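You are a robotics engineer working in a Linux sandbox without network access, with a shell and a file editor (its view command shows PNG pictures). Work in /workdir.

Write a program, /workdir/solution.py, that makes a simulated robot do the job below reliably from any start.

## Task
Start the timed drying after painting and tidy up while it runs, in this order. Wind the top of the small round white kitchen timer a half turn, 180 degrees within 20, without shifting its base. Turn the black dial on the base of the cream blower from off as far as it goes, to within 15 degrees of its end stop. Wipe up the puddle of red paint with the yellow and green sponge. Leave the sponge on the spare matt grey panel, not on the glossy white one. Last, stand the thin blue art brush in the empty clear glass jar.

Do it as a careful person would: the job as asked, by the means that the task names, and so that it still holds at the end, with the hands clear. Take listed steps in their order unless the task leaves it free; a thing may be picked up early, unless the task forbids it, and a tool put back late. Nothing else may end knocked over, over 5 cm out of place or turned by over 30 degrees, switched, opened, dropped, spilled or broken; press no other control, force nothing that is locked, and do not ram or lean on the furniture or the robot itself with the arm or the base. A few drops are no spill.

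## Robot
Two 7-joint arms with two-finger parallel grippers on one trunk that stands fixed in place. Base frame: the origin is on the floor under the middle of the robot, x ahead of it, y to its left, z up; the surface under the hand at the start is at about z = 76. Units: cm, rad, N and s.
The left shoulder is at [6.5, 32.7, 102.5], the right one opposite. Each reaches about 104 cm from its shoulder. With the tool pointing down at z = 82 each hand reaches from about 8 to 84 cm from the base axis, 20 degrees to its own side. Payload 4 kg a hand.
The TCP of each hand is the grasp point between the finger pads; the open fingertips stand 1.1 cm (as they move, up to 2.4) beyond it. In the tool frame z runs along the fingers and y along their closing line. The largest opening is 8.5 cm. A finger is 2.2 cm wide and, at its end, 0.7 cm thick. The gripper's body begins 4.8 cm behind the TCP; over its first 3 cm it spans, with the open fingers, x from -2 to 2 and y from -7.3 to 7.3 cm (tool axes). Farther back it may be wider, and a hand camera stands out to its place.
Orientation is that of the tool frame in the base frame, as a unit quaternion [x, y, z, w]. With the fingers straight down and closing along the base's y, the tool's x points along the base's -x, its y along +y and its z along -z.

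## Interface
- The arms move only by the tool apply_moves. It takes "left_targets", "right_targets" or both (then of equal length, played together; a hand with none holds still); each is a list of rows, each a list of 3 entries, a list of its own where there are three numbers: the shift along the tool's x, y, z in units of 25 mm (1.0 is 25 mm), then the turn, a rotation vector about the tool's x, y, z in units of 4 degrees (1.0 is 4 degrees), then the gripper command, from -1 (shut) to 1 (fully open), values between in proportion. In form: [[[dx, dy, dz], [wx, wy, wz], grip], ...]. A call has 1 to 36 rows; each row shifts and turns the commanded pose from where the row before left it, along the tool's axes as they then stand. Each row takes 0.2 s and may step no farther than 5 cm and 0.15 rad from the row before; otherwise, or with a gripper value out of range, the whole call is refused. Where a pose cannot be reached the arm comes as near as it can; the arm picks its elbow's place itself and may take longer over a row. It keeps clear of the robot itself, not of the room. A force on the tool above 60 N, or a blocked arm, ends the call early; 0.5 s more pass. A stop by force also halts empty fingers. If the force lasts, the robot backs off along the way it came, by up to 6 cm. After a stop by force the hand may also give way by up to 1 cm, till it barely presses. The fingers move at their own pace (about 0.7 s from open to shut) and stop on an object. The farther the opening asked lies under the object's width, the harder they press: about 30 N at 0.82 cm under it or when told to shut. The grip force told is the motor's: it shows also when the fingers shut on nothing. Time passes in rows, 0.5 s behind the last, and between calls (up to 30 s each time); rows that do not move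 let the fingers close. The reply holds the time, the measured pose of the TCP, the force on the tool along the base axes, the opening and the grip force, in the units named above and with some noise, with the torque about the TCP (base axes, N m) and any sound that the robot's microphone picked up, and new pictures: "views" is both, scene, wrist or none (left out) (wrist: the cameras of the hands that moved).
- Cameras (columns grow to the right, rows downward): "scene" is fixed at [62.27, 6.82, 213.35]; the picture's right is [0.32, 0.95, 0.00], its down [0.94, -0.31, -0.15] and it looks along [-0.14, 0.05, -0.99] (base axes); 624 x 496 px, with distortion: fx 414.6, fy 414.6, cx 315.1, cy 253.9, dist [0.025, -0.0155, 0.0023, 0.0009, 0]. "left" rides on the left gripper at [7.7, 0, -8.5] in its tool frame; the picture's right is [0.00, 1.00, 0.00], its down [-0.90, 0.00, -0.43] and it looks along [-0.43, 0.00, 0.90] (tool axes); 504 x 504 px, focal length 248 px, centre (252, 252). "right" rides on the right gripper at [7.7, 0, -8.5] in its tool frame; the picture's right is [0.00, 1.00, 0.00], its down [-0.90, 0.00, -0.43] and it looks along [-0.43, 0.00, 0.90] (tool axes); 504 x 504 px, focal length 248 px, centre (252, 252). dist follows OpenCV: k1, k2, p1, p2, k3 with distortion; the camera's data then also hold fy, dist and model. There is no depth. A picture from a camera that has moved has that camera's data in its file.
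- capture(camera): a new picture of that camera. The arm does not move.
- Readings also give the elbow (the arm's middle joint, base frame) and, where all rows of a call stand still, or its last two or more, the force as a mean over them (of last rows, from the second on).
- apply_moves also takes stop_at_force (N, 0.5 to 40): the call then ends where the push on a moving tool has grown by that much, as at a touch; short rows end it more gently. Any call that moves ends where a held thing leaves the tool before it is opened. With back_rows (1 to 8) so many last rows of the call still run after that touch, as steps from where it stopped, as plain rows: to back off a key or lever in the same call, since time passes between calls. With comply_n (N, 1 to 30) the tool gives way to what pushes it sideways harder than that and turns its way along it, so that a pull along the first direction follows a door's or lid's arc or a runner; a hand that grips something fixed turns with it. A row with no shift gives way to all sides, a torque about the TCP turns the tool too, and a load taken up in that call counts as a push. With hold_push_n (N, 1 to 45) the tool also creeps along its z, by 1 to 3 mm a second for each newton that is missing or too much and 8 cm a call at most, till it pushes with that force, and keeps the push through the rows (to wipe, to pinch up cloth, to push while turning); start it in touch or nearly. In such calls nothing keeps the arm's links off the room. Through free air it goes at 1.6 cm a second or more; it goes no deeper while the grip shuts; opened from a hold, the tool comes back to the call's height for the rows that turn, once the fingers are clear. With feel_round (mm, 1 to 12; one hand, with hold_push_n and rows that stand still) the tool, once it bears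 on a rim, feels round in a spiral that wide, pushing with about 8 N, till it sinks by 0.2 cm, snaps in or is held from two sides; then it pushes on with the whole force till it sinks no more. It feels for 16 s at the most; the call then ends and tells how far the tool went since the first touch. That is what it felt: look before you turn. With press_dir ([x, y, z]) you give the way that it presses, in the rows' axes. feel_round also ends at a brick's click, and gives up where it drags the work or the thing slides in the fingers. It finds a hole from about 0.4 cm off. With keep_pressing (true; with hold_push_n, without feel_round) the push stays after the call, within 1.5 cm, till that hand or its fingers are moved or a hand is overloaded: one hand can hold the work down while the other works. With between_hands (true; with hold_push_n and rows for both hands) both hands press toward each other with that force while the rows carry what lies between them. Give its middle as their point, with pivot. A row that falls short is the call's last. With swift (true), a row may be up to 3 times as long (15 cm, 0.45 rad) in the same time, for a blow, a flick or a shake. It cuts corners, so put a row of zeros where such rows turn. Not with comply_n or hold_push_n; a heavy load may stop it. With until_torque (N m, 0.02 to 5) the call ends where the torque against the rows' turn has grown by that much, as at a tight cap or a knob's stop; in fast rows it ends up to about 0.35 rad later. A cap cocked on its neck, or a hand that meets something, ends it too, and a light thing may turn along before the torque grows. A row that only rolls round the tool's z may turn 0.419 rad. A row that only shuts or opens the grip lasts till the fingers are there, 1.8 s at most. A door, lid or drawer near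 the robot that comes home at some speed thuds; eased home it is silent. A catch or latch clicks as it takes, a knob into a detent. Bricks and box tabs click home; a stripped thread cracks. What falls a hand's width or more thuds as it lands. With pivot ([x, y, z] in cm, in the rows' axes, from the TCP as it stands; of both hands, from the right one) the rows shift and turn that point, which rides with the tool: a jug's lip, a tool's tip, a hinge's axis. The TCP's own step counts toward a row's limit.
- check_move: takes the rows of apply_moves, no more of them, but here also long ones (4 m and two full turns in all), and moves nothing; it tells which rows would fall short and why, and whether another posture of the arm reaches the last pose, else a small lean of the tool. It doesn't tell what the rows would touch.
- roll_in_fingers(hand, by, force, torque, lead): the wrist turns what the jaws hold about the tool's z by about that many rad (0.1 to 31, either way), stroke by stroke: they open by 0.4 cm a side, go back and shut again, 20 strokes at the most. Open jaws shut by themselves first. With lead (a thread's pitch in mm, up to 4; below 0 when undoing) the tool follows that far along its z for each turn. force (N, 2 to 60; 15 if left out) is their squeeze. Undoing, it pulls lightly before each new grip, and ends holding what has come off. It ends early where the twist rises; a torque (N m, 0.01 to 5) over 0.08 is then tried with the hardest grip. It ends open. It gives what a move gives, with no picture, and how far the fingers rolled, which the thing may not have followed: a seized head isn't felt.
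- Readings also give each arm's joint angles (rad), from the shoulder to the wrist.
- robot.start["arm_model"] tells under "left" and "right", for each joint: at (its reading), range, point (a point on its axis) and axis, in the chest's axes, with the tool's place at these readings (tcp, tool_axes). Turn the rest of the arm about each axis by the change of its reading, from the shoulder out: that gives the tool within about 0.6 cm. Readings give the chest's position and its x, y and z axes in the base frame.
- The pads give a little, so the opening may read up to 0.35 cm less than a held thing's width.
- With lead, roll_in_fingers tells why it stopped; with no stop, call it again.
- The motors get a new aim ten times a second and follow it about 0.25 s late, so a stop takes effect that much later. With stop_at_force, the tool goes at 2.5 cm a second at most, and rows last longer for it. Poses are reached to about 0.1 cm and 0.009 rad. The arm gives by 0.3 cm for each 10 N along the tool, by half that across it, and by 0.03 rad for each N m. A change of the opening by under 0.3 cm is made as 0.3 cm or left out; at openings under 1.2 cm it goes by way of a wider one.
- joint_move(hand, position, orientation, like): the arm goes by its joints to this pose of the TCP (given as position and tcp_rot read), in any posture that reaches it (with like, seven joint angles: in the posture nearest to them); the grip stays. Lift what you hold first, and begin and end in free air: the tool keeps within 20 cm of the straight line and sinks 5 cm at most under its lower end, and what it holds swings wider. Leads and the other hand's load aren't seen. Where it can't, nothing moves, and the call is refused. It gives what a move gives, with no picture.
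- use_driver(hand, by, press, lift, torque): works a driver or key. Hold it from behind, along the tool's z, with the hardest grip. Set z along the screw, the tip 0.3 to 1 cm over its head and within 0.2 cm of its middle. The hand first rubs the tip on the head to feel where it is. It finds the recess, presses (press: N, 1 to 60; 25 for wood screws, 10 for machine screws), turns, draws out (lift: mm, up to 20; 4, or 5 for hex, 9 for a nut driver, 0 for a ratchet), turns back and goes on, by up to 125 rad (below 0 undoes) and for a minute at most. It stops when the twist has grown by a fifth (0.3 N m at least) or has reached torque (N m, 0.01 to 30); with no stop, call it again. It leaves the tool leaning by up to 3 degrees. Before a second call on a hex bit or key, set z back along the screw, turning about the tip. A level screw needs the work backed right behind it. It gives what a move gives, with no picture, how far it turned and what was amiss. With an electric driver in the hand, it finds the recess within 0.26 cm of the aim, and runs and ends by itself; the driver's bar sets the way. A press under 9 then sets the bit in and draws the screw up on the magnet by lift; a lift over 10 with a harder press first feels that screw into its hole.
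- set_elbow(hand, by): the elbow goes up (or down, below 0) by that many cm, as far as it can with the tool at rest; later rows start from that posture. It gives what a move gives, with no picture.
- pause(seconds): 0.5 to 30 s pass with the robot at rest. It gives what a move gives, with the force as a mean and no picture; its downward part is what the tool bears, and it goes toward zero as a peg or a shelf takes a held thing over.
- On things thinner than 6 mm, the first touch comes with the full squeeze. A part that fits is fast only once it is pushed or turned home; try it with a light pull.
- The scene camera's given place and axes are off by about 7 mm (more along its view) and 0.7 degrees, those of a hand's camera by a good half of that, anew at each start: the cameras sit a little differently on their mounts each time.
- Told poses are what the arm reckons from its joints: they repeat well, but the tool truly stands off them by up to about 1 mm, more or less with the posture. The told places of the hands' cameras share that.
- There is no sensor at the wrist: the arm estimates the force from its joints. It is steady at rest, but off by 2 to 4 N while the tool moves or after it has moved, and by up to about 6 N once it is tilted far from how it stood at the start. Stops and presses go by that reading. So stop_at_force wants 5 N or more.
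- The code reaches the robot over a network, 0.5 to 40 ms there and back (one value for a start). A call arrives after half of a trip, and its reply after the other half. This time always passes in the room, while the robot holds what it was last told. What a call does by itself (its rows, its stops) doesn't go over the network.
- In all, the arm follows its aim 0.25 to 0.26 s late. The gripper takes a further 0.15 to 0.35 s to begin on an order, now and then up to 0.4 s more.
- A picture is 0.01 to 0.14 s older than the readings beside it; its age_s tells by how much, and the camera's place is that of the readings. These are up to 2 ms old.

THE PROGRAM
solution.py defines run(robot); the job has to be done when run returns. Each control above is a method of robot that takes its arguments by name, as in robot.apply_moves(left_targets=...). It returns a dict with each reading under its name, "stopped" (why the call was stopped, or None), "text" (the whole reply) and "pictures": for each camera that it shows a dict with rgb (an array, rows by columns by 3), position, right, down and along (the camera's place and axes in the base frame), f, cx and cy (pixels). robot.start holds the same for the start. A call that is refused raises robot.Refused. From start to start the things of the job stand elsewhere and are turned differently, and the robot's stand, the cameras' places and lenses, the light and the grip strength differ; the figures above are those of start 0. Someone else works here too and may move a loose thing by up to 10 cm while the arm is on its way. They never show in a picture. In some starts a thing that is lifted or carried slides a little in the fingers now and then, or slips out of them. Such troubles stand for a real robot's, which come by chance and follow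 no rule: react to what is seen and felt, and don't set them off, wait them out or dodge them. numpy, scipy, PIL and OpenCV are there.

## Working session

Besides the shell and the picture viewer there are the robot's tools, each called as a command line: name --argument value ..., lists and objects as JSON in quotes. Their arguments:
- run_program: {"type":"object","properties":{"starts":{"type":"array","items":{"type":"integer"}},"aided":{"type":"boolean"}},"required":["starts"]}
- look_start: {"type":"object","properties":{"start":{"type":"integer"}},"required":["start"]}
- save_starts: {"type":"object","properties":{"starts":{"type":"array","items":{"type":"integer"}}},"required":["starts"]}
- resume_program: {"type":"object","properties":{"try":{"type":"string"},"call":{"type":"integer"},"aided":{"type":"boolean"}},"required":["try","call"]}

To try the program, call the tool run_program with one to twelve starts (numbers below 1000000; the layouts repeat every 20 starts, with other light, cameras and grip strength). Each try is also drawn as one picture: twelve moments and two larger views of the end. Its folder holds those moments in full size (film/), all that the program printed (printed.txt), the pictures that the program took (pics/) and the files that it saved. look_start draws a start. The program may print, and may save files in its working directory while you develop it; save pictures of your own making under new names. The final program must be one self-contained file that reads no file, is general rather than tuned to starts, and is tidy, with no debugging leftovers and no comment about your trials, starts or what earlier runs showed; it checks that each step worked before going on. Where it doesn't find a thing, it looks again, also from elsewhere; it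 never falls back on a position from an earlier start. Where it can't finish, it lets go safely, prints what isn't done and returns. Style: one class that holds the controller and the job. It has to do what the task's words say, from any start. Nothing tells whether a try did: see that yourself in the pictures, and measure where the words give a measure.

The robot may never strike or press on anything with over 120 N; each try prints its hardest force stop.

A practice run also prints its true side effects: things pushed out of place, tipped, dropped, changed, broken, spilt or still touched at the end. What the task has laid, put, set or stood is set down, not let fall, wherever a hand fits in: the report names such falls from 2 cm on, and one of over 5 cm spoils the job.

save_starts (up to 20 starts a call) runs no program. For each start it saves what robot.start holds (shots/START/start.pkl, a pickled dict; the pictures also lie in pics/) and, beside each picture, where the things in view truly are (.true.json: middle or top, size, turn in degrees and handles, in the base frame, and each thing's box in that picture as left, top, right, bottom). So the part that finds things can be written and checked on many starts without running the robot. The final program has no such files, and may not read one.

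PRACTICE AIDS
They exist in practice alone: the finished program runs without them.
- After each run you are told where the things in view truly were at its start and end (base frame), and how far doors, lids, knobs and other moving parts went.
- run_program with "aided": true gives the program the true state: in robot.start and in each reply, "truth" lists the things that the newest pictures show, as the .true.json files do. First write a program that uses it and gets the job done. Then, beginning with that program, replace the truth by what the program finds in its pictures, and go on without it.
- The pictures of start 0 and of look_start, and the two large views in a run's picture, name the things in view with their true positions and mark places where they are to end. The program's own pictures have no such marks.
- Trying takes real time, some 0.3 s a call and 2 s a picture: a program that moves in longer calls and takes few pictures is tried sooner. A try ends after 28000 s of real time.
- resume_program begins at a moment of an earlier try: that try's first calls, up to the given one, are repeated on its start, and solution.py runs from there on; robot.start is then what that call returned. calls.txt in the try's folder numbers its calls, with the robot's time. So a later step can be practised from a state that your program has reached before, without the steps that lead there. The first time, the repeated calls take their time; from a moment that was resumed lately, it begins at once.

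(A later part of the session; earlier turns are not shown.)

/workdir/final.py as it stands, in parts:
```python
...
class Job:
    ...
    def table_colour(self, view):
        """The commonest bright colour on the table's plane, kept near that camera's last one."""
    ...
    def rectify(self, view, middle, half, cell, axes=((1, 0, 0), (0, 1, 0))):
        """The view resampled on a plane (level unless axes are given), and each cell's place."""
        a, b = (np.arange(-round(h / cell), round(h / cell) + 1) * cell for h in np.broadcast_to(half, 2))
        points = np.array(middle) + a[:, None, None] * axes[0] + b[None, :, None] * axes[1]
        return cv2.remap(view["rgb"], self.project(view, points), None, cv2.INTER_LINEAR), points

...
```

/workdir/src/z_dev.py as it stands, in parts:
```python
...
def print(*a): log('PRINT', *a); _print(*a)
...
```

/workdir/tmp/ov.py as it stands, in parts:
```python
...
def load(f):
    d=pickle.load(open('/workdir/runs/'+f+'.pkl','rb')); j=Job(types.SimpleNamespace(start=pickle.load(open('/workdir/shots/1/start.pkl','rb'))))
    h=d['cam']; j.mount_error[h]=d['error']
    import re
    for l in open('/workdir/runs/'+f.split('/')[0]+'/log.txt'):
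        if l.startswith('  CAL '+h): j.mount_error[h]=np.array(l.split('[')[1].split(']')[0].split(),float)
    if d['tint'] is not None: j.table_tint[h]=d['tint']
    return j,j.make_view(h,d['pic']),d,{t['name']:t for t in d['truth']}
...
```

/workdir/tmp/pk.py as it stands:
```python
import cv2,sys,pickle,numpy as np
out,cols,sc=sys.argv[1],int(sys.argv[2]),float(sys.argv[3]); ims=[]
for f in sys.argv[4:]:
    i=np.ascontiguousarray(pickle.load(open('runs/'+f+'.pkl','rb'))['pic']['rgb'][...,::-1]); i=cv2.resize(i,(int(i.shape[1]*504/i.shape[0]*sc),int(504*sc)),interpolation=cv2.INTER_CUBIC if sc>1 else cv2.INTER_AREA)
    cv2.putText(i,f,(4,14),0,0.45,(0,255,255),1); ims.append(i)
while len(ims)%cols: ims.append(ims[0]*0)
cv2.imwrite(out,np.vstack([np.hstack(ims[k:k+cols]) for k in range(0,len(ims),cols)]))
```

View /workdir/tmp/m.png

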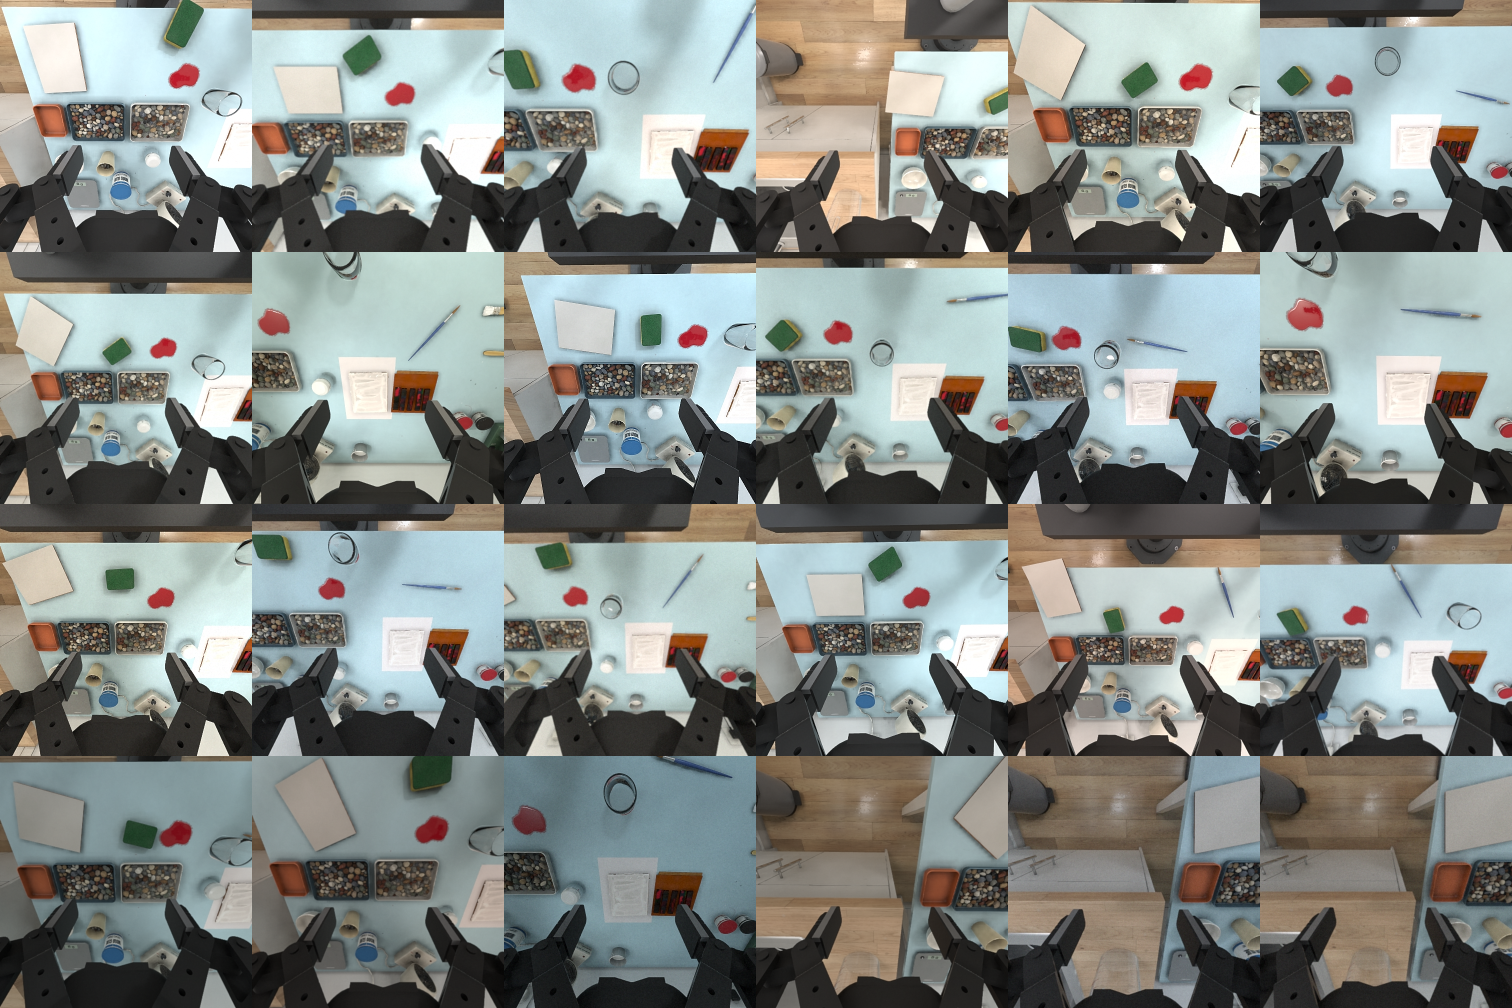

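```bash
cd /workdir; cat > tmp/x2.py <<'E'
import sys; sys.path.insert(0,'tmp')
from ov import *
import glob
for run in sorted(glob.glob('runs/01[2345]_*')):
    o={'left':[],'right':[]}
    for f in sorted(glob.glob(run+'/v*.pkl'))[:16]:
        j,v,d,T=load(f[5:-4]); v['rgb']=d['pic']['rgb'].astype(np.float32)
        patch,_=j.rectify(v,[52,0,76],(30,55),0.5); m=patch[...,1]>0
        o[d['cam']].append('%d/%d'%(np.percentile(patch[...,1][m],70),100*(patch[...,1][m]>250).mean()))
    print(run[5:],' '.join(o['right'][:7]),'|',' '.join(o['left'][:6]))
E
python tmp/x2.py; ls runs/015_start25 runs/015_start25/pics | head -70; cat runs/015_start25/pics/*right.json | head -40
```

```text
runs/015_start25:
calls.txt
film
film.png
log.txt
pics
printed.txt
solution.py
v01.pkl
v02.pkl
v03.pkl
v04.pkl
v05.pkl
v06.pkl
v07.pkl
v08.pkl
v09.pkl
v10.pkl
v100.pkl
v101.pkl
v102.pkl
v103.pkl
v104.pkl
v105.pkl
v106.pkl
v11.pkl
v12.pkl
v13.pkl
v14.pkl
v15.pkl
v16.pkl
v17.pkl
v18.pkl
v19.pkl
v20.pkl
v21.pkl
v22.pkl
v23.pkl
v24.pkl
v25.pkl
v26.pkl
v27.pkl
v28.pkl
v29.pkl
v30.pkl
v31.pkl
v32.pkl
v33.pkl
v34.pkl
v35.pkl
v36.pkl
v37.pkl
v38.pkl
v39.pkl
v40.pkl
v41.pkl
v42.pkl
v43.pkl
v44.pkl
v45.pkl
v46.pkl
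v47.pkl
v48.pkl
v49.pkl
v50.pkl
v51.pkl
v52.pkl
v53.pkl
v54.pkl
v55.pkl
{"position": [26.07, -54.39, 124.58], "right": [-0.0029, 1.0, -0.0019], "down": [0.9026, 0.0034, 0.4306], "along": [0.4306, -0.0004, -0.9026], "f": 248.2, "cx": 252.0, "cy": 252.0, "age_s": 0.037}{"position": [24.9, -14.45, 116.41], "right": [1.0, -0.0021, 0.0014], "down": [-0.0025, -0.9016, 0.4327], "along": [0.0004, -0.4327, -0.9016], "f": 248.2, "cx": 252.0, "cy": 252.0, "age_s": 0.031}{"position": [47.56, -9.96, 114.3], "right": [0.0042, -1.0, 0.0009], "down": [-0.9025, -0.0035, 0.4308], "along": [-0.4308, -0.0026, -0.9025], "f": 248.2, "cx": 252.0, "cy": 252.0, "age_s": 0.04}{"position": [59.96, -12.16, 121.18], "right": [0.0033, -1.0, -0.0034], "down": [-0.994, -0.0029, -0.1087], "along": [0.1087, 0.0037, -0.994], "f": 248.2, "cx": 252.0, "cy": 252.0, "age_s": 0.023}{"position": [62.4, -22.3, 117.31], "right": [0.1742, -0.9847, 0.0063], "down": [-0.8952, -0.1611, -0.4155], "along": [0.4102, 0.0668, -0.9096], "f": 248.2, "cx": 252.0, "cy": 252.0, "age_s": 0.045}{"position": [49.67, -36.06, 120.46], "right": [-0.0049, -1.0, 0.0005], "down": [-0.9023, 0.0047, 0.4309], "along": [-0.4309, 0.0017, -0.9023], "f": 248.2, "cx": 252.0, "cy": 252.0, "age_s": 0.051}{"position": [49.58, -35.99, 120.4], "right": [0.0035, -1.0, 0.0004], "down": [-0.901, -0.003, 0.4338], "along": [-0.4338, -0.0019, -0.901], "f": 248.2, "cx": 252.0, "cy": 252.0, "age_s": 0.046}{"position": [62.38, -22.27, 117.18], "right": [0.1738, -0.9848, 0.0068], "down": [-0.8981, -0.1613, -0.4092], "along": [0.404, 0.065, -0.9125], "f": 248.2, "cx": 252.0, "cy": 252.0, "age_s": 0.02}{"position": [59.84, -12.05, 121.2], "right": [0.007, -1.0, -0.0003], "down": [-0.9931, -0.0069, -0.117], "along": [0.117, 0.0011, -0.9931], "f": 248.2, "cx": 252.0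, "cy": 252.0, "age_s": 0.049}{"position": [47.7, -10.21, 114.48], "right": [0.0008, -1.0, -0.0044], "down": [-0.9033, -0.0026, 0.429], "along": [-0.429, 0.0036, -0.9033], "f": 248.2, "cx": 252.0, "cy": 252.0, "age_s": 0.022}{"position": [24.91, -14.25, 116.48], "right": [1.0, -0.002, -0.0039], "down": [-0.0001, -0.9022, 0.4315], "along": [-0.0044, -0.4315, -0.9022], "f": 248.2, "cx": 252.0, "cy": 252.0, "age_s": 0.022}{"position": [24.9, -38.43, 116.4], "right": [1.0, -0.0021, -0.0052], "down": [0.0003, -0.9016, 0.4325], "along": [-0.0055, -0.4325, -0.9016], "f": 248.2, "cx": 252.0, "cy": 252.0, "age_s": 0.03}{"position": [45.62, -54.06, 118.49], "right": [0.0011, -1.0, 0.0002], "down": [-0.9035, -0.0009, 0.4287], "along": [-0.4287, -0.0007, -0.9035], "f": 248.2, "cx": 252.0, "cy": 252.0, "age_s": 0.019}{"position": [41.0, -18.82, 111.64], "right": [0.8671, -0.4982, -0.0004], "down": [-0.4794, -0.8346, 0.2713], "along": [-0.1355, -0.2351, -0.9625], "f": 248.2, "cx": 252.0, "cy": 252.0, "age_s": 0.049}{"position": [67.38, -3.7, 113.42], "right": [0.2588, -0.966, 0.0028], "down": [-0.9524, -0.2556, -0.1663], "along": [0.1613, 0.0402, -0.986], "f": 248.2, "cx": 252.0, "cy": 252.0, "age_s": 0.035}{"position": [77.28, -4.95, 104.8], "right": [0.7974, -0.6034, 0.0025], "down": [-0.5874, -0.7754, 0.232], "along": [-0.138, -0.1864, -0.9727], "f": 248.2, "cx": 252.0, "cy": 252.0, "age_s": 0.031}{"position": [76.99, -5.13, 114.24], "right": [0.7985, -0.602, 0.0032], "down": [-0.5868, -0.7771, 0.2274], "along": [-0.1344, -0.1835, -0.9738], "f": 248.2, "cx": 252.0, "cy": 252.0, "age_s": 0.031}{"position": [49.57, -36.23, 120.36], "right": [-0.001, -1.0, -0.0036], "down": [-0.9025, -0.0007, 0.4306], "along": [-0.4307, 0.0037, -0.9025], "f": 248.2, "cx": 252.0, "cy": 252.0, "age_s":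 0.033}{"position": [77.12, -4.97, 104.66], "right": [0.799, -0.6014, 0.0031], "down": [-0.5854, -0.7764, 0.2335], "along": [-0.1381, -0.1883, -0.9724], "f": 248.2, "cx": 252.0, "cy": 252.0, "age_s": 0.033}{"position": [76.99, -4.9, 113.92], "right": [0.7975, -0.6032, 0.0059], "down": [-0.5876, -0.7745, 0.2342], "along": [-0.1367, -0.1903, -0.9722], "f": 248.2, "cx": 252.0, "cy": 252.0, "age_s": 0.04}{"position": [49.65, -36.18, 120.35], "right": [0.0036, -1.0, 0.0016], "down": [-0.9016, -0.0025, 0.4326], "along": [-0.4326, -0.003, -0.9016], "f": 248.2, "cx": 252.0, "cy": 252.0, "age_s": 0.04}{"position": [77.26, -4.92, 104.65], "right": [0.7982, -0.6024, -0.003], "down": [-0.5844, -0.7757, 0.2386], "along": [-0.146, -0.1887, -0.9711], "f": 248.2, "cx": 252.0, "cy": 252.0, "age_s": 0.038}{"position": [78.84, -15.53, 103.6], "right": [0.6866, -0.7271, 0.0011], "down": [-0.6579, -0.6206, 0.4265], "along": [-0.3094, -0.2936, -0.9045], "f": 248.2, "cx": 252.0, "cy": 252.0, "age_s": 0.02}{"position": [78.69, -15.47, 107.52], "right": [0.686, -0.7276, 0.0077], "down": [-0.6594, -0.6172, 0.4292], "along": [-0.3075, -0.2995, -0.9032], "f": 248.2, "cx": 252.0, "cy": 252.0, "age_s": 0.046}{"position": [49.64, -36.17, 120.38], "right": [-0.0018, -1.0, 0.0015], "down": [-0.9024, 0.0022, 0.431], "along": [-0.431, -0.0006, -0.9024], "f": 248.2, "cx": 252.0, "cy": 252.0, "age_s": 0.023}{"position": [77.28, -5.04, 105.04], "right": [0.7988, -0.6016, 0.0027], "down": [-0.5857, -0.7766, 0.2319], "along": [-0.1374, -0.1868, -0.9727], "f": 248.2, "cx": 252.0, "cy": 252.0, "age_s": 0.043}{"position": [77.05, -5.09, 113.95], "right": [0.7983, -0.6023, -0.0056], "down": [-0.5856, -0.7783, 0.2266], "along": [-0.1408, -0.1775, -0.974], "f": 248.2, "cx": 252.0, "cy": 252.0, "age_s": 0.02}{"position":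 [49.59, -36.12, 120.36], "right": [0.0022, -1.0, 0.0074], "down": [-0.9033, 0.0012, 0.4291], "along": [-0.4291, -0.0076, -0.9033], "f": 248.2, "cx": 252.0, "cy": 252.0, "age_s": 0.047}{"position": [77.12, -4.94, 104.64], "right": [0.8001, -0.6, 0.0044], "down": [-0.5837, -0.7767, 0.2366], "along": [-0.1386, -0.1918, -0.9716], "f": 248.2, "cx": 252.0, "cy": 252.0, "age_s": 0.024}{"position": [76.98, -5.07, 113.99], "right": [0.7992, -0.6011, -0.0], "down": [-0.5848, -0.7774, 0.2318], "along": [-0.1393, -0.1852, -0.9727], "f": 248.2, "cx": 252.0, "cy": 252.0, "age_s": 0.047}{"position": [49.53, -36.05, 120.38], "right": [0.004, -1.0, -0.0002], "down": [-0.9023, -0.0037, 0.4311], "along": [-0.4311, -0.0015, -0.9023], "f": 248.2, "cx": 252.0, "cy": 252.0, "age_s": 0.022}{"position": [77.08, -4.93, 104.91], "right": [0.8008, -0.5989, 0.0028], "down": [-0.5833, -0.7791, 0.2299], "along": [-0.1355, -0.1858, -0.9732], "f": 248.2, "cx": 252.0, "cy": 252.0, "age_s": 0.026}{"position": [78.82, -15.45, 103.56], "right": [0.6859, -0.7277, 0.005], "down": [-0.6574, -0.6167, 0.4331], "along": [-0.3121, -0.3003, -0.9014], "f": 248.2, "cx": 252.0, "cy": 252.0, "age_s": 0.018}{"position": [78.82, -15.5, 107.19], "right": [0.6853, -0.7283, 0.0013], "down": [-0.6593, -0.6196, 0.4258], "along": [-0.3093, -0.2927, -0.9048], "f": 248.2, "cx": 252.0, "cy": 252.0, "age_s": 0.048}{"position": [49.62, -36.06, 120.43], "right": [0.0, -1.0, 0.0029], "down": [-0.9021, 0.0012, 0.4315], "along": [-0.4315, -0.0026, -0.9021], "f": 248.2, "cx": 252.0, "cy": 252.0, "age_s": 0.034}{"position": [77.29, -5.03, 105.11], "right": [0.7981, -0.6024, 0.0029], "down": [-0.5871, -0.7767, 0.2281], "along": [-0.1351, -0.1838, -0.9737], "f": 248.2, "cx": 252.0, "cy": 252.0, "age_s": 0.051}{"position": [78.77, -15.59,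 103.67], "right": [0.684, -0.7295, 0.004], "down": [-0.6594, -0.6159, 0.4312], "along": [-0.3121, -0.2975, -0.9023], "f": 248.2, "cx": 252.0, "cy": 252.0, "age_s": 0.033}{"position": [78.75, -15.6, 107.36], "right": [0.6843, -0.7292, 0.0012], "down": [-0.6593, -0.6179, 0.4284], "along": [-0.3116, -0.2939, -0.9036], "f": 248.2, "cx": 252.0, "cy": 252.0, "age_s": 0.049}{"position": [49.62, -36.15, 120.32], "right": [0.0015, -1.0, -0.0005], "down": [-0.903, -0.0016, 0.4297], "along": [-0.4297, -0.0002, -0.903], "f": 248.2, "cx": 252.0, "cy": 252.0, "age_s": 0.042}{"position": [77.03, -4.92, 105.11], "right": [0.8007, -0.599, -0.0001], "down": [-0.5834, -0.7797, 0.2273], "along": [-0.1363, -0.182, -0.9738], "f": 248.2, "cx": 252.0, "cy": 252.0, "age_s": 0.042}{"position": [76.99, -5.07, 113.95], "right": [0.7991, -0.6012, 0.0002], "down": [-0.585, -0.7775, 0.2308], "along": [-0.1386, -0.1845, -0.973], "f": 248.2, "cx": 252.0, "cy": 252.0, "age_s": 0.019}{"position": [49.59, -36.02, 120.41], "right": [0.0043, -1.0, 0.0029], "down": [-0.9022, -0.0026, 0.4313], "along": [-0.4313, -0.0044, -0.9022], "f": 248.2, "cx": 252.0, "cy": 252.0, "age_s": 0.032}{"position": [77.36, -5.18, 104.85], "right": [0.7954, -0.6061, 0.0016], "down": [-0.5898, -0.7734, 0.2326], "along": [-0.1397, -0.1859, -0.9726], "f": 248.2, "cx": 252.0, "cy": 252.0, "age_s": 0.039}{"position": [77.05, -5.05, 113.94], "right": [0.7982, -0.6024, 0.0029], "down": [-0.5867, -0.7762, 0.231], "along": [-0.1368, -0.1861, -0.973], "f": 248.2, "cx": 252.0, "cy": 252.0, "age_s": 0.039}{"position": [49.46, -36.1, 120.46], "right": [0.0028, -1.0, -0.0017], "down": [-0.9034, -0.0033, 0.4289], "along": [-0.4289, 0.0003, -0.9034], "f": 248.2, "cx": 252.0, "cy": 252.0, "age_s": 0.05}{"position": [77.18, -5.07, 104.77], "right":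 [0.7975, -0.6033, 0.006], "down": [-0.5881, -0.775, 0.2311], "along": [-0.1347, -0.1878, -0.9729], "f": 248.2, "cx": 252.0, "cy": 252.0, "age_s": 0.047}{"position": [78.82, -15.66, 103.66], "right": [0.6837, -0.7297, 0.001], "down": [-0.6592, -0.617, 0.4297], "along": [-0.3129, -0.2944, -0.9029], "f": 248.2, "cx": 252.0, "cy": 252.0, "age_s": 0.039}{"position": [78.79, -15.59, 107.15], "right": [0.6837, -0.7297, 0.0023], "down": [-0.6594, -0.6164, 0.4304], "along": [-0.3127, -0.2959, -0.9027], "f": 248.2, "cx": 252.0, "cy": 252.0, "age_s": 0.046}{"position": [49.69, -36.29, 120.35], "right": [0.0037, -1.0, -0.0012], "down": [-0.9011, -0.0039, 0.4336], "along": [-0.4336, -0.0005, -0.9011], "f": 248.2, "cx": 252.0, "cy": 252.0, "age_s": 0.032}{"position": [77.5, -5.21, 104.9], "right": [0.7962, -0.6049, 0.0018], "down": [-0.5889, -0.7744, 0.2309], "along": [-0.1384, -0.185, -0.973], "f": 248.2, "cx": 252.0, "cy": 252.0, "age_s": 0.035}{"position": [76.98, -5.04, 114.05], "right": [0.7993, -0.6009, 0.0031], "down": [-0.5852, -0.7772, 0.2312], "along": [-0.1365, -0.1867, -0.9729], "f": 248.2, "cx": 252.0, "cy": 252.0, "age_s": 0.036}{"position": [49.61, -36.07, 120.42], "right": [0.0017, -1.0, -0.0017], "down": [-0.9013, -0.0022, 0.4333], "along": [-0.4333, 0.0008, -0.9013], "f": 248.2, "cx": 252.0, "cy": 252.0, "age_s": 0.027}{"position": [77.23, -5.11, 104.73], "right": [0.8003, -0.5995, 0.0044], "down": [-0.584, -0.7778, 0.2325], "along": [-0.1359, -0.1887, -0.9726], "f": 248.2, "cx": 252.0, "cy": 252.0, "age_s": 0.044}{"position": [78.87, -15.53, 103.54], "right": [0.6816, -0.7317, -0.0025], "down": [-0.6581, -0.6144, 0.4353], "along": [-0.32, -0.295, -0.9003], "f": 248.2, "cx": 252.0, "cy": 252.0, "age_s": 0.026}{"position": [78.65, -15.46, 107.94], "right": [0.6891, -0.7247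, 0.009], "down": [-0.6589, -0.6211, 0.4243], "along": [-0.3019, -0.2983, -0.9055], "f": 248.2, "cx": 252.0, "cy": 252.0, "age_s": 0.039}{"position": [49.66, -36.19, 120.36], "right": [-0.001, -1.0, -0.002], "down": [-0.9022, 0.0, 0.4314], "along": [-0.4314, 0.0022, -0.9022], "f": 248.2, "cx": 252.0, "cy": 252.0, "age_s": 0.022}{"position": [77.34, -5.12, 104.7], "right": [0.7982, -0.6024, 0.0065], "down": [-0.5866, -0.7748, 0.2356], "along": [-0.1369, -0.1918, -0.9719], "f": 248.2, "cx": 252.0, "cy": 252.0, "age_s": 0.033}Traceback (most recent call last):
  File "/workdir/tmp/x2.py", line 9, in <module>
    o[d['cam']].append('%d/%d'%(np.percentile(patch[...,1][m],70),100*(patch[...,1][m]>250).mean()))
                                ~~~~~~~~~~~~~^^^^^^^^^^^^^^^^^^^^
    return _quantile_unchecked(
        a, q, axis, out, overwrite_input, method, keepdims, weights)
    return _ureduce(a,
                    func=_quantile_ureduce_func,
    ...<5 lines>...
                    overwrite_input=overwrite_input,
                    method=method)
    r = func(a, **kwargs)
    result = _quantile(arr,
                       quantiles=q,
    ...<2 lines>...
                       out=out,
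                       weights=wgt)
    slices_having_nans = np.isnan(arr[-1, ...])
                                  ~~~^^^^^^^^^
IndexError: index -1 is out of bounds for axis 0 with size 0
```

```bash
cd /workdir; sed -i 's/        o\[d/        if m.any(): o[d/; s/01\[2345\]/01[345]/' tmp/x2.py; python tmp/x2.py 2>&1 | tail -40; ls runs/015_start25/pics | head -4;  ls runs/015_start25/film | head -3
```

```text
013_start12 215/0 251/31 195/10 178/5 205/0 188/7 191/6 | 227/6 213/0 209/0 242/23 223/2 146/2
013_start13 225/0 200/0 199/0 186/0 192/0 | 184/0 180/0 157/0 196/0 190/0 156/0
013_start14 215/0 210/0 183/0 177/0 207/0 221/0 248/27 | 212/0 220/0 211/6 226/3 211/0
013_start15 198/0 195/0 195/0 162/0 202/0 | 216/0 204/0 209/5 205/0 232/8 198/13
013_start16 231/2 248/25 245/27 205/14 237/15 186/5 210/13 | 210/0 202/0 195/0 218/2 213/0 129/0
013_start17 203/0 223/0 202/2 181/5 217/0 233/8 | 190/0 183/0 169/0 193/0 190/0 170/0
013_start18 207/0 203/0 183/0 167/0 185/0 156/0 145/0 | 199/0 197/0 182/0 224/3 211/0 162/0
013_start19 251/31 237/0 226/20 194/7 232/0 | 229/12 197/0 207/10 211/0 219/2 202/1
014_start13 225/0 200/0 198/0 186/1 193/0 | 184/0 180/0 157/0 196/0 190/0 156/0
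014_start14 215/0 210/0 183/0 177/0 207/0 197/9 195/5 | 212/0 220/0 211/6 227/3 211/0 96/2
014_start17 203/0 223/0 202/2 182/5 217/0 233/8 | 190/0 183/0 170/0 192/0 191/0 170/0
014_start20 173/0 170/0 154/0 157/0 176/0 | 207/0 209/0 201/0 212/0 205/0 172/0
014_start21 226/0 208/0 195/1 190/3 208/0 | 203/0 185/0 188/0 182/0 199/0 173/0
014_start22 218/0 208/0 198/0 186/1 198/0 178/0 174/0 | 201/0 177/0 172/0 195/0 204/0 119/0
014_start4 204/0 220/0 191/0 191/1 216/0 180/0 135/0 | 193/0 162/0 167/0 170/0 177/0 116/0
014_start7 198/0 210/0 188/0 179/0 214/0 | 197/0 195/0 206/6 199/0 225/3 180/0
015_start23 190/0 182/0 190/0 166/0 184/0 166/0 158/0 | 175/0 165/0 177/0 179/0 190/0 123/0
015_start24 206/0 192/0 221/10 195/2 196/0 207/0 140/0 | 198/0 195/0 196/0 216/0 197/0 158/0
015_start25 253/35 254/61 253/37 240/25 254/51 218/17 252/33 | 188/0 171/0 171/0 168/0 185/0 187/0
015_start26 161/0 179/0 173/0 164/0 169/0 | 208/0 191/0 186/0 194/0 200/0 167/0
015_start27 183/0 191/0 175/0 156/0 188/0 | 173/0 166/0 152/0 161/0 166/0 151/0
015_start28 168/0 184/0 193/0 166/0 173/0 | 217/9 214/5 194/0 207/0 196/0 187/0
015_start29 175/0 186/0 180/0 146/0 187/0 139/0 145/0 | 179/0 161/0 150/0 181/0 190/0 116/0
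015_start30 183/0 204/0 202/0 182/0 187/0 | 217/0 207/0 196/0 227/10 212/0 197/0
015_start31 168/0 182/0 171/0 156/0 175/0 | 208/0 173/0 185/0 184/0 190/0 182/0
015_start32 190/0 190/0 190/1 180/2 203/0 175/0 169/0 | 177/0 173/0 151/0 182/0 179/0 106/0
015_start33 189/0 187/0 180/0 146/0 176/0 | 209/0 194/0 178/0 194/0 203/0 158/0
015_start34 191/0 195/0 174/0 178/0 200/0 188/1 160/0 | 188/0 184/0 179/0 209/0 193/0 127/0
000_left.json
000_left.png
000_right.json
000_right.png
00_0s.png
01_36s.png
02_55s.png
```

```bash
cd /workdir; cat > tmp/x3.py <<'E'
import sys; sys.path.insert(0,'tmp')
from ov import *
j,v,d,T=load('015_start25/v29'); im=cv2.blur(d['pic']['rgb'].astype(np.float32),(7,7))
for x in range(60,430,20): print(x,im[90,x].round(),im[160,x].round(), v['rgb'][160,x])
print(j.table_tint, j.table_colour({**v,'rgb':im}))
for x in range(215,310,4): print(x,d['pic']['rgb'][220,x],end='; ')
print(T['dial'])
E
python tmp/x3.py; python tmp/pk.py tmp/m.png 3 1 015_start25/v29 015_start25/v31 015_start25/v32 015_start25/v33 015_start25/v05 015_start25/v02; tmp/L 015_start25 'STEP survey' 'STEP wind' | grep -E 'SPOT|CAL|END' | head -50
```

```text
60 [255. 255. 255.] [225. 254. 254.] [0.95 1.03 1.06]
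80 [254. 254. 254.] [212. 250. 254.] [0.9  1.03 1.06]
100 [254. 254. 254.] [226. 254. 255.] [0.96 1.04 1.06]
120 [255. 254. 254.] [237. 255. 255.] [1.01 1.04 1.06]
140 [254. 255. 255.] [240. 254. 254.] [1.02 1.03 1.06]
160 [254. 255. 255.] [239. 254. 254.] [1.02 1.04 1.06]
180 [252. 255. 254.] [233. 254. 254.] [0.98 1.04 1.06]
200 [245. 255. 255.] [227. 254. 254.] [0.96 1.04 1.06]
220 [242. 254. 255.] [222. 254. 254.] [0.94 1.04 1.06]
240 [239. 255. 255.] [192. 228. 235.] [0.82 0.93 0.98]
260 [226. 254. 254.] [176. 211. 215.] [0.74 0.85 0.89]
280 [217. 254. 254.] [174. 208. 212.] [0.74 0.85 0.88]
300 [210. 251. 254.] [195. 232. 237.] [0.83 0.95 0.99]
320 [198. 236. 241.] [188. 224. 228.] [0.8  0.91 0.95]
340 [193. 228. 232.] [183. 219. 222.] [0.78 0.9  0.93]
360 [190. 225. 229.] [158. 190. 191.] [0.68 0.79 0.8 ]
380 [189. 224. 227.] [153. 185. 186.] [0.66 0.76 0.78]
400 [193. 230. 232.] [159. 192. 193.] [0.67 0.78 0.8 ]
420 [190. 227. 229.] [120. 137. 134.] [0.44 0.49 0.5 ]
{'right': array([-0.02, -0.05], dtype=float32)} [202.49 209.9  199.43]
215 [194 230 233]; 219 [188 222 226]; 223 [177 209 215]; 227 [179 207 207]; 231 [250 255 255]; 235 [255 255 255]; 239 [255 255 255]; 243 [250 254 251]; 247 [246 255 249]; 251 [244 254 248]; 255 [247 255 250]; 259 [251 255 254]; 263 [249 255 251]; 267 [248 253 249]; 271 [249 254 252]; 275 [250 255 252]; 279 [253 255 255]; 283 [243 253 246]; 287 [240 251 242]; 291 [217 230 224]; 295 [143 170 173]; 299 [152 183 186]; 303 [159 193 194]; 307 [160 192 195]; {'name': 'dial', 'centre': [75.7, -7.4, 80.8], 'moves': 'turns', 'axis': [0.0, 0.0, -1.0], 'pivot': [75.7, -7.4, 79.9], 'now': 0.0, 'shut_open': [0.0, 355.0]}
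 CAL right [-0.57 0.29 0.05] 0.22244745
 CAL left [-0.21 -0.46 -0.29] 0.26984933
 SPOT timer v08 [75.37 -7.31] s=0.74 h=0 err [-0.33 0.09]
 SPOT dial v08 [91.55 5.8 ] s=0.77 h=14 err [-0.25 -0.1 ]
 SPOT dial v09 [91.5 5.88] s=0.78 h=6 err [-0.3 -0.02]
 SPOT puddle v02 [39.11 4.67] s=52.62 h=0 
 SPOT puddle v05 [39.26 4.33] s=51.36 h=0 
 SPOT puddle v06 [38.86 5.11] s=54.78 h=0 
 SPOT puddle v07 [38.91 4.83] s=54.64 h=0 
 SPOT puddle v08 [38.84 4.78] s=55.56 h=0 
 SPOT puddle v10 [38.75 4.75] s=46.18 h=0 
 SPOT sponge v01 [ 37.13 -10.2 ] s=0.92 h=122 err [0.23 0. ]
 SPOT sponge v02 [ 36.97 -10.47] s=0.93 h=123 err [ 0.07 -0.27]
 SPOT sponge v05 [ 37.17 -10.84] s=0.94 h=123 err [ 0.27 -0.64]
 SPOT sponge v07 [ 36.88 -10.35] s=0.94 h=123 err [-0.02 -0.15]
 SPOT jar v06 [30.85 22.95] s=1.40 h=0 err [-0.25 -0.05]
 SPOT jar v07 [31. 22.8] s=1.18 h=0 err [-0.1 -0.2]
 SPOT jar v10 [30.7 22.8] s=1.29 h=0 err [-0.4 -0.2]
 SPOT brush v06 [43.06 60.77] s=0.72 h=77 err [-0.14 0.77]
 SPOT brush v10 [42.94 60.11] s=0.94 h=77 err [-0.26 0.11]
END survey True 126.4 cpu 12.1 wound 0.0 dialled False
```

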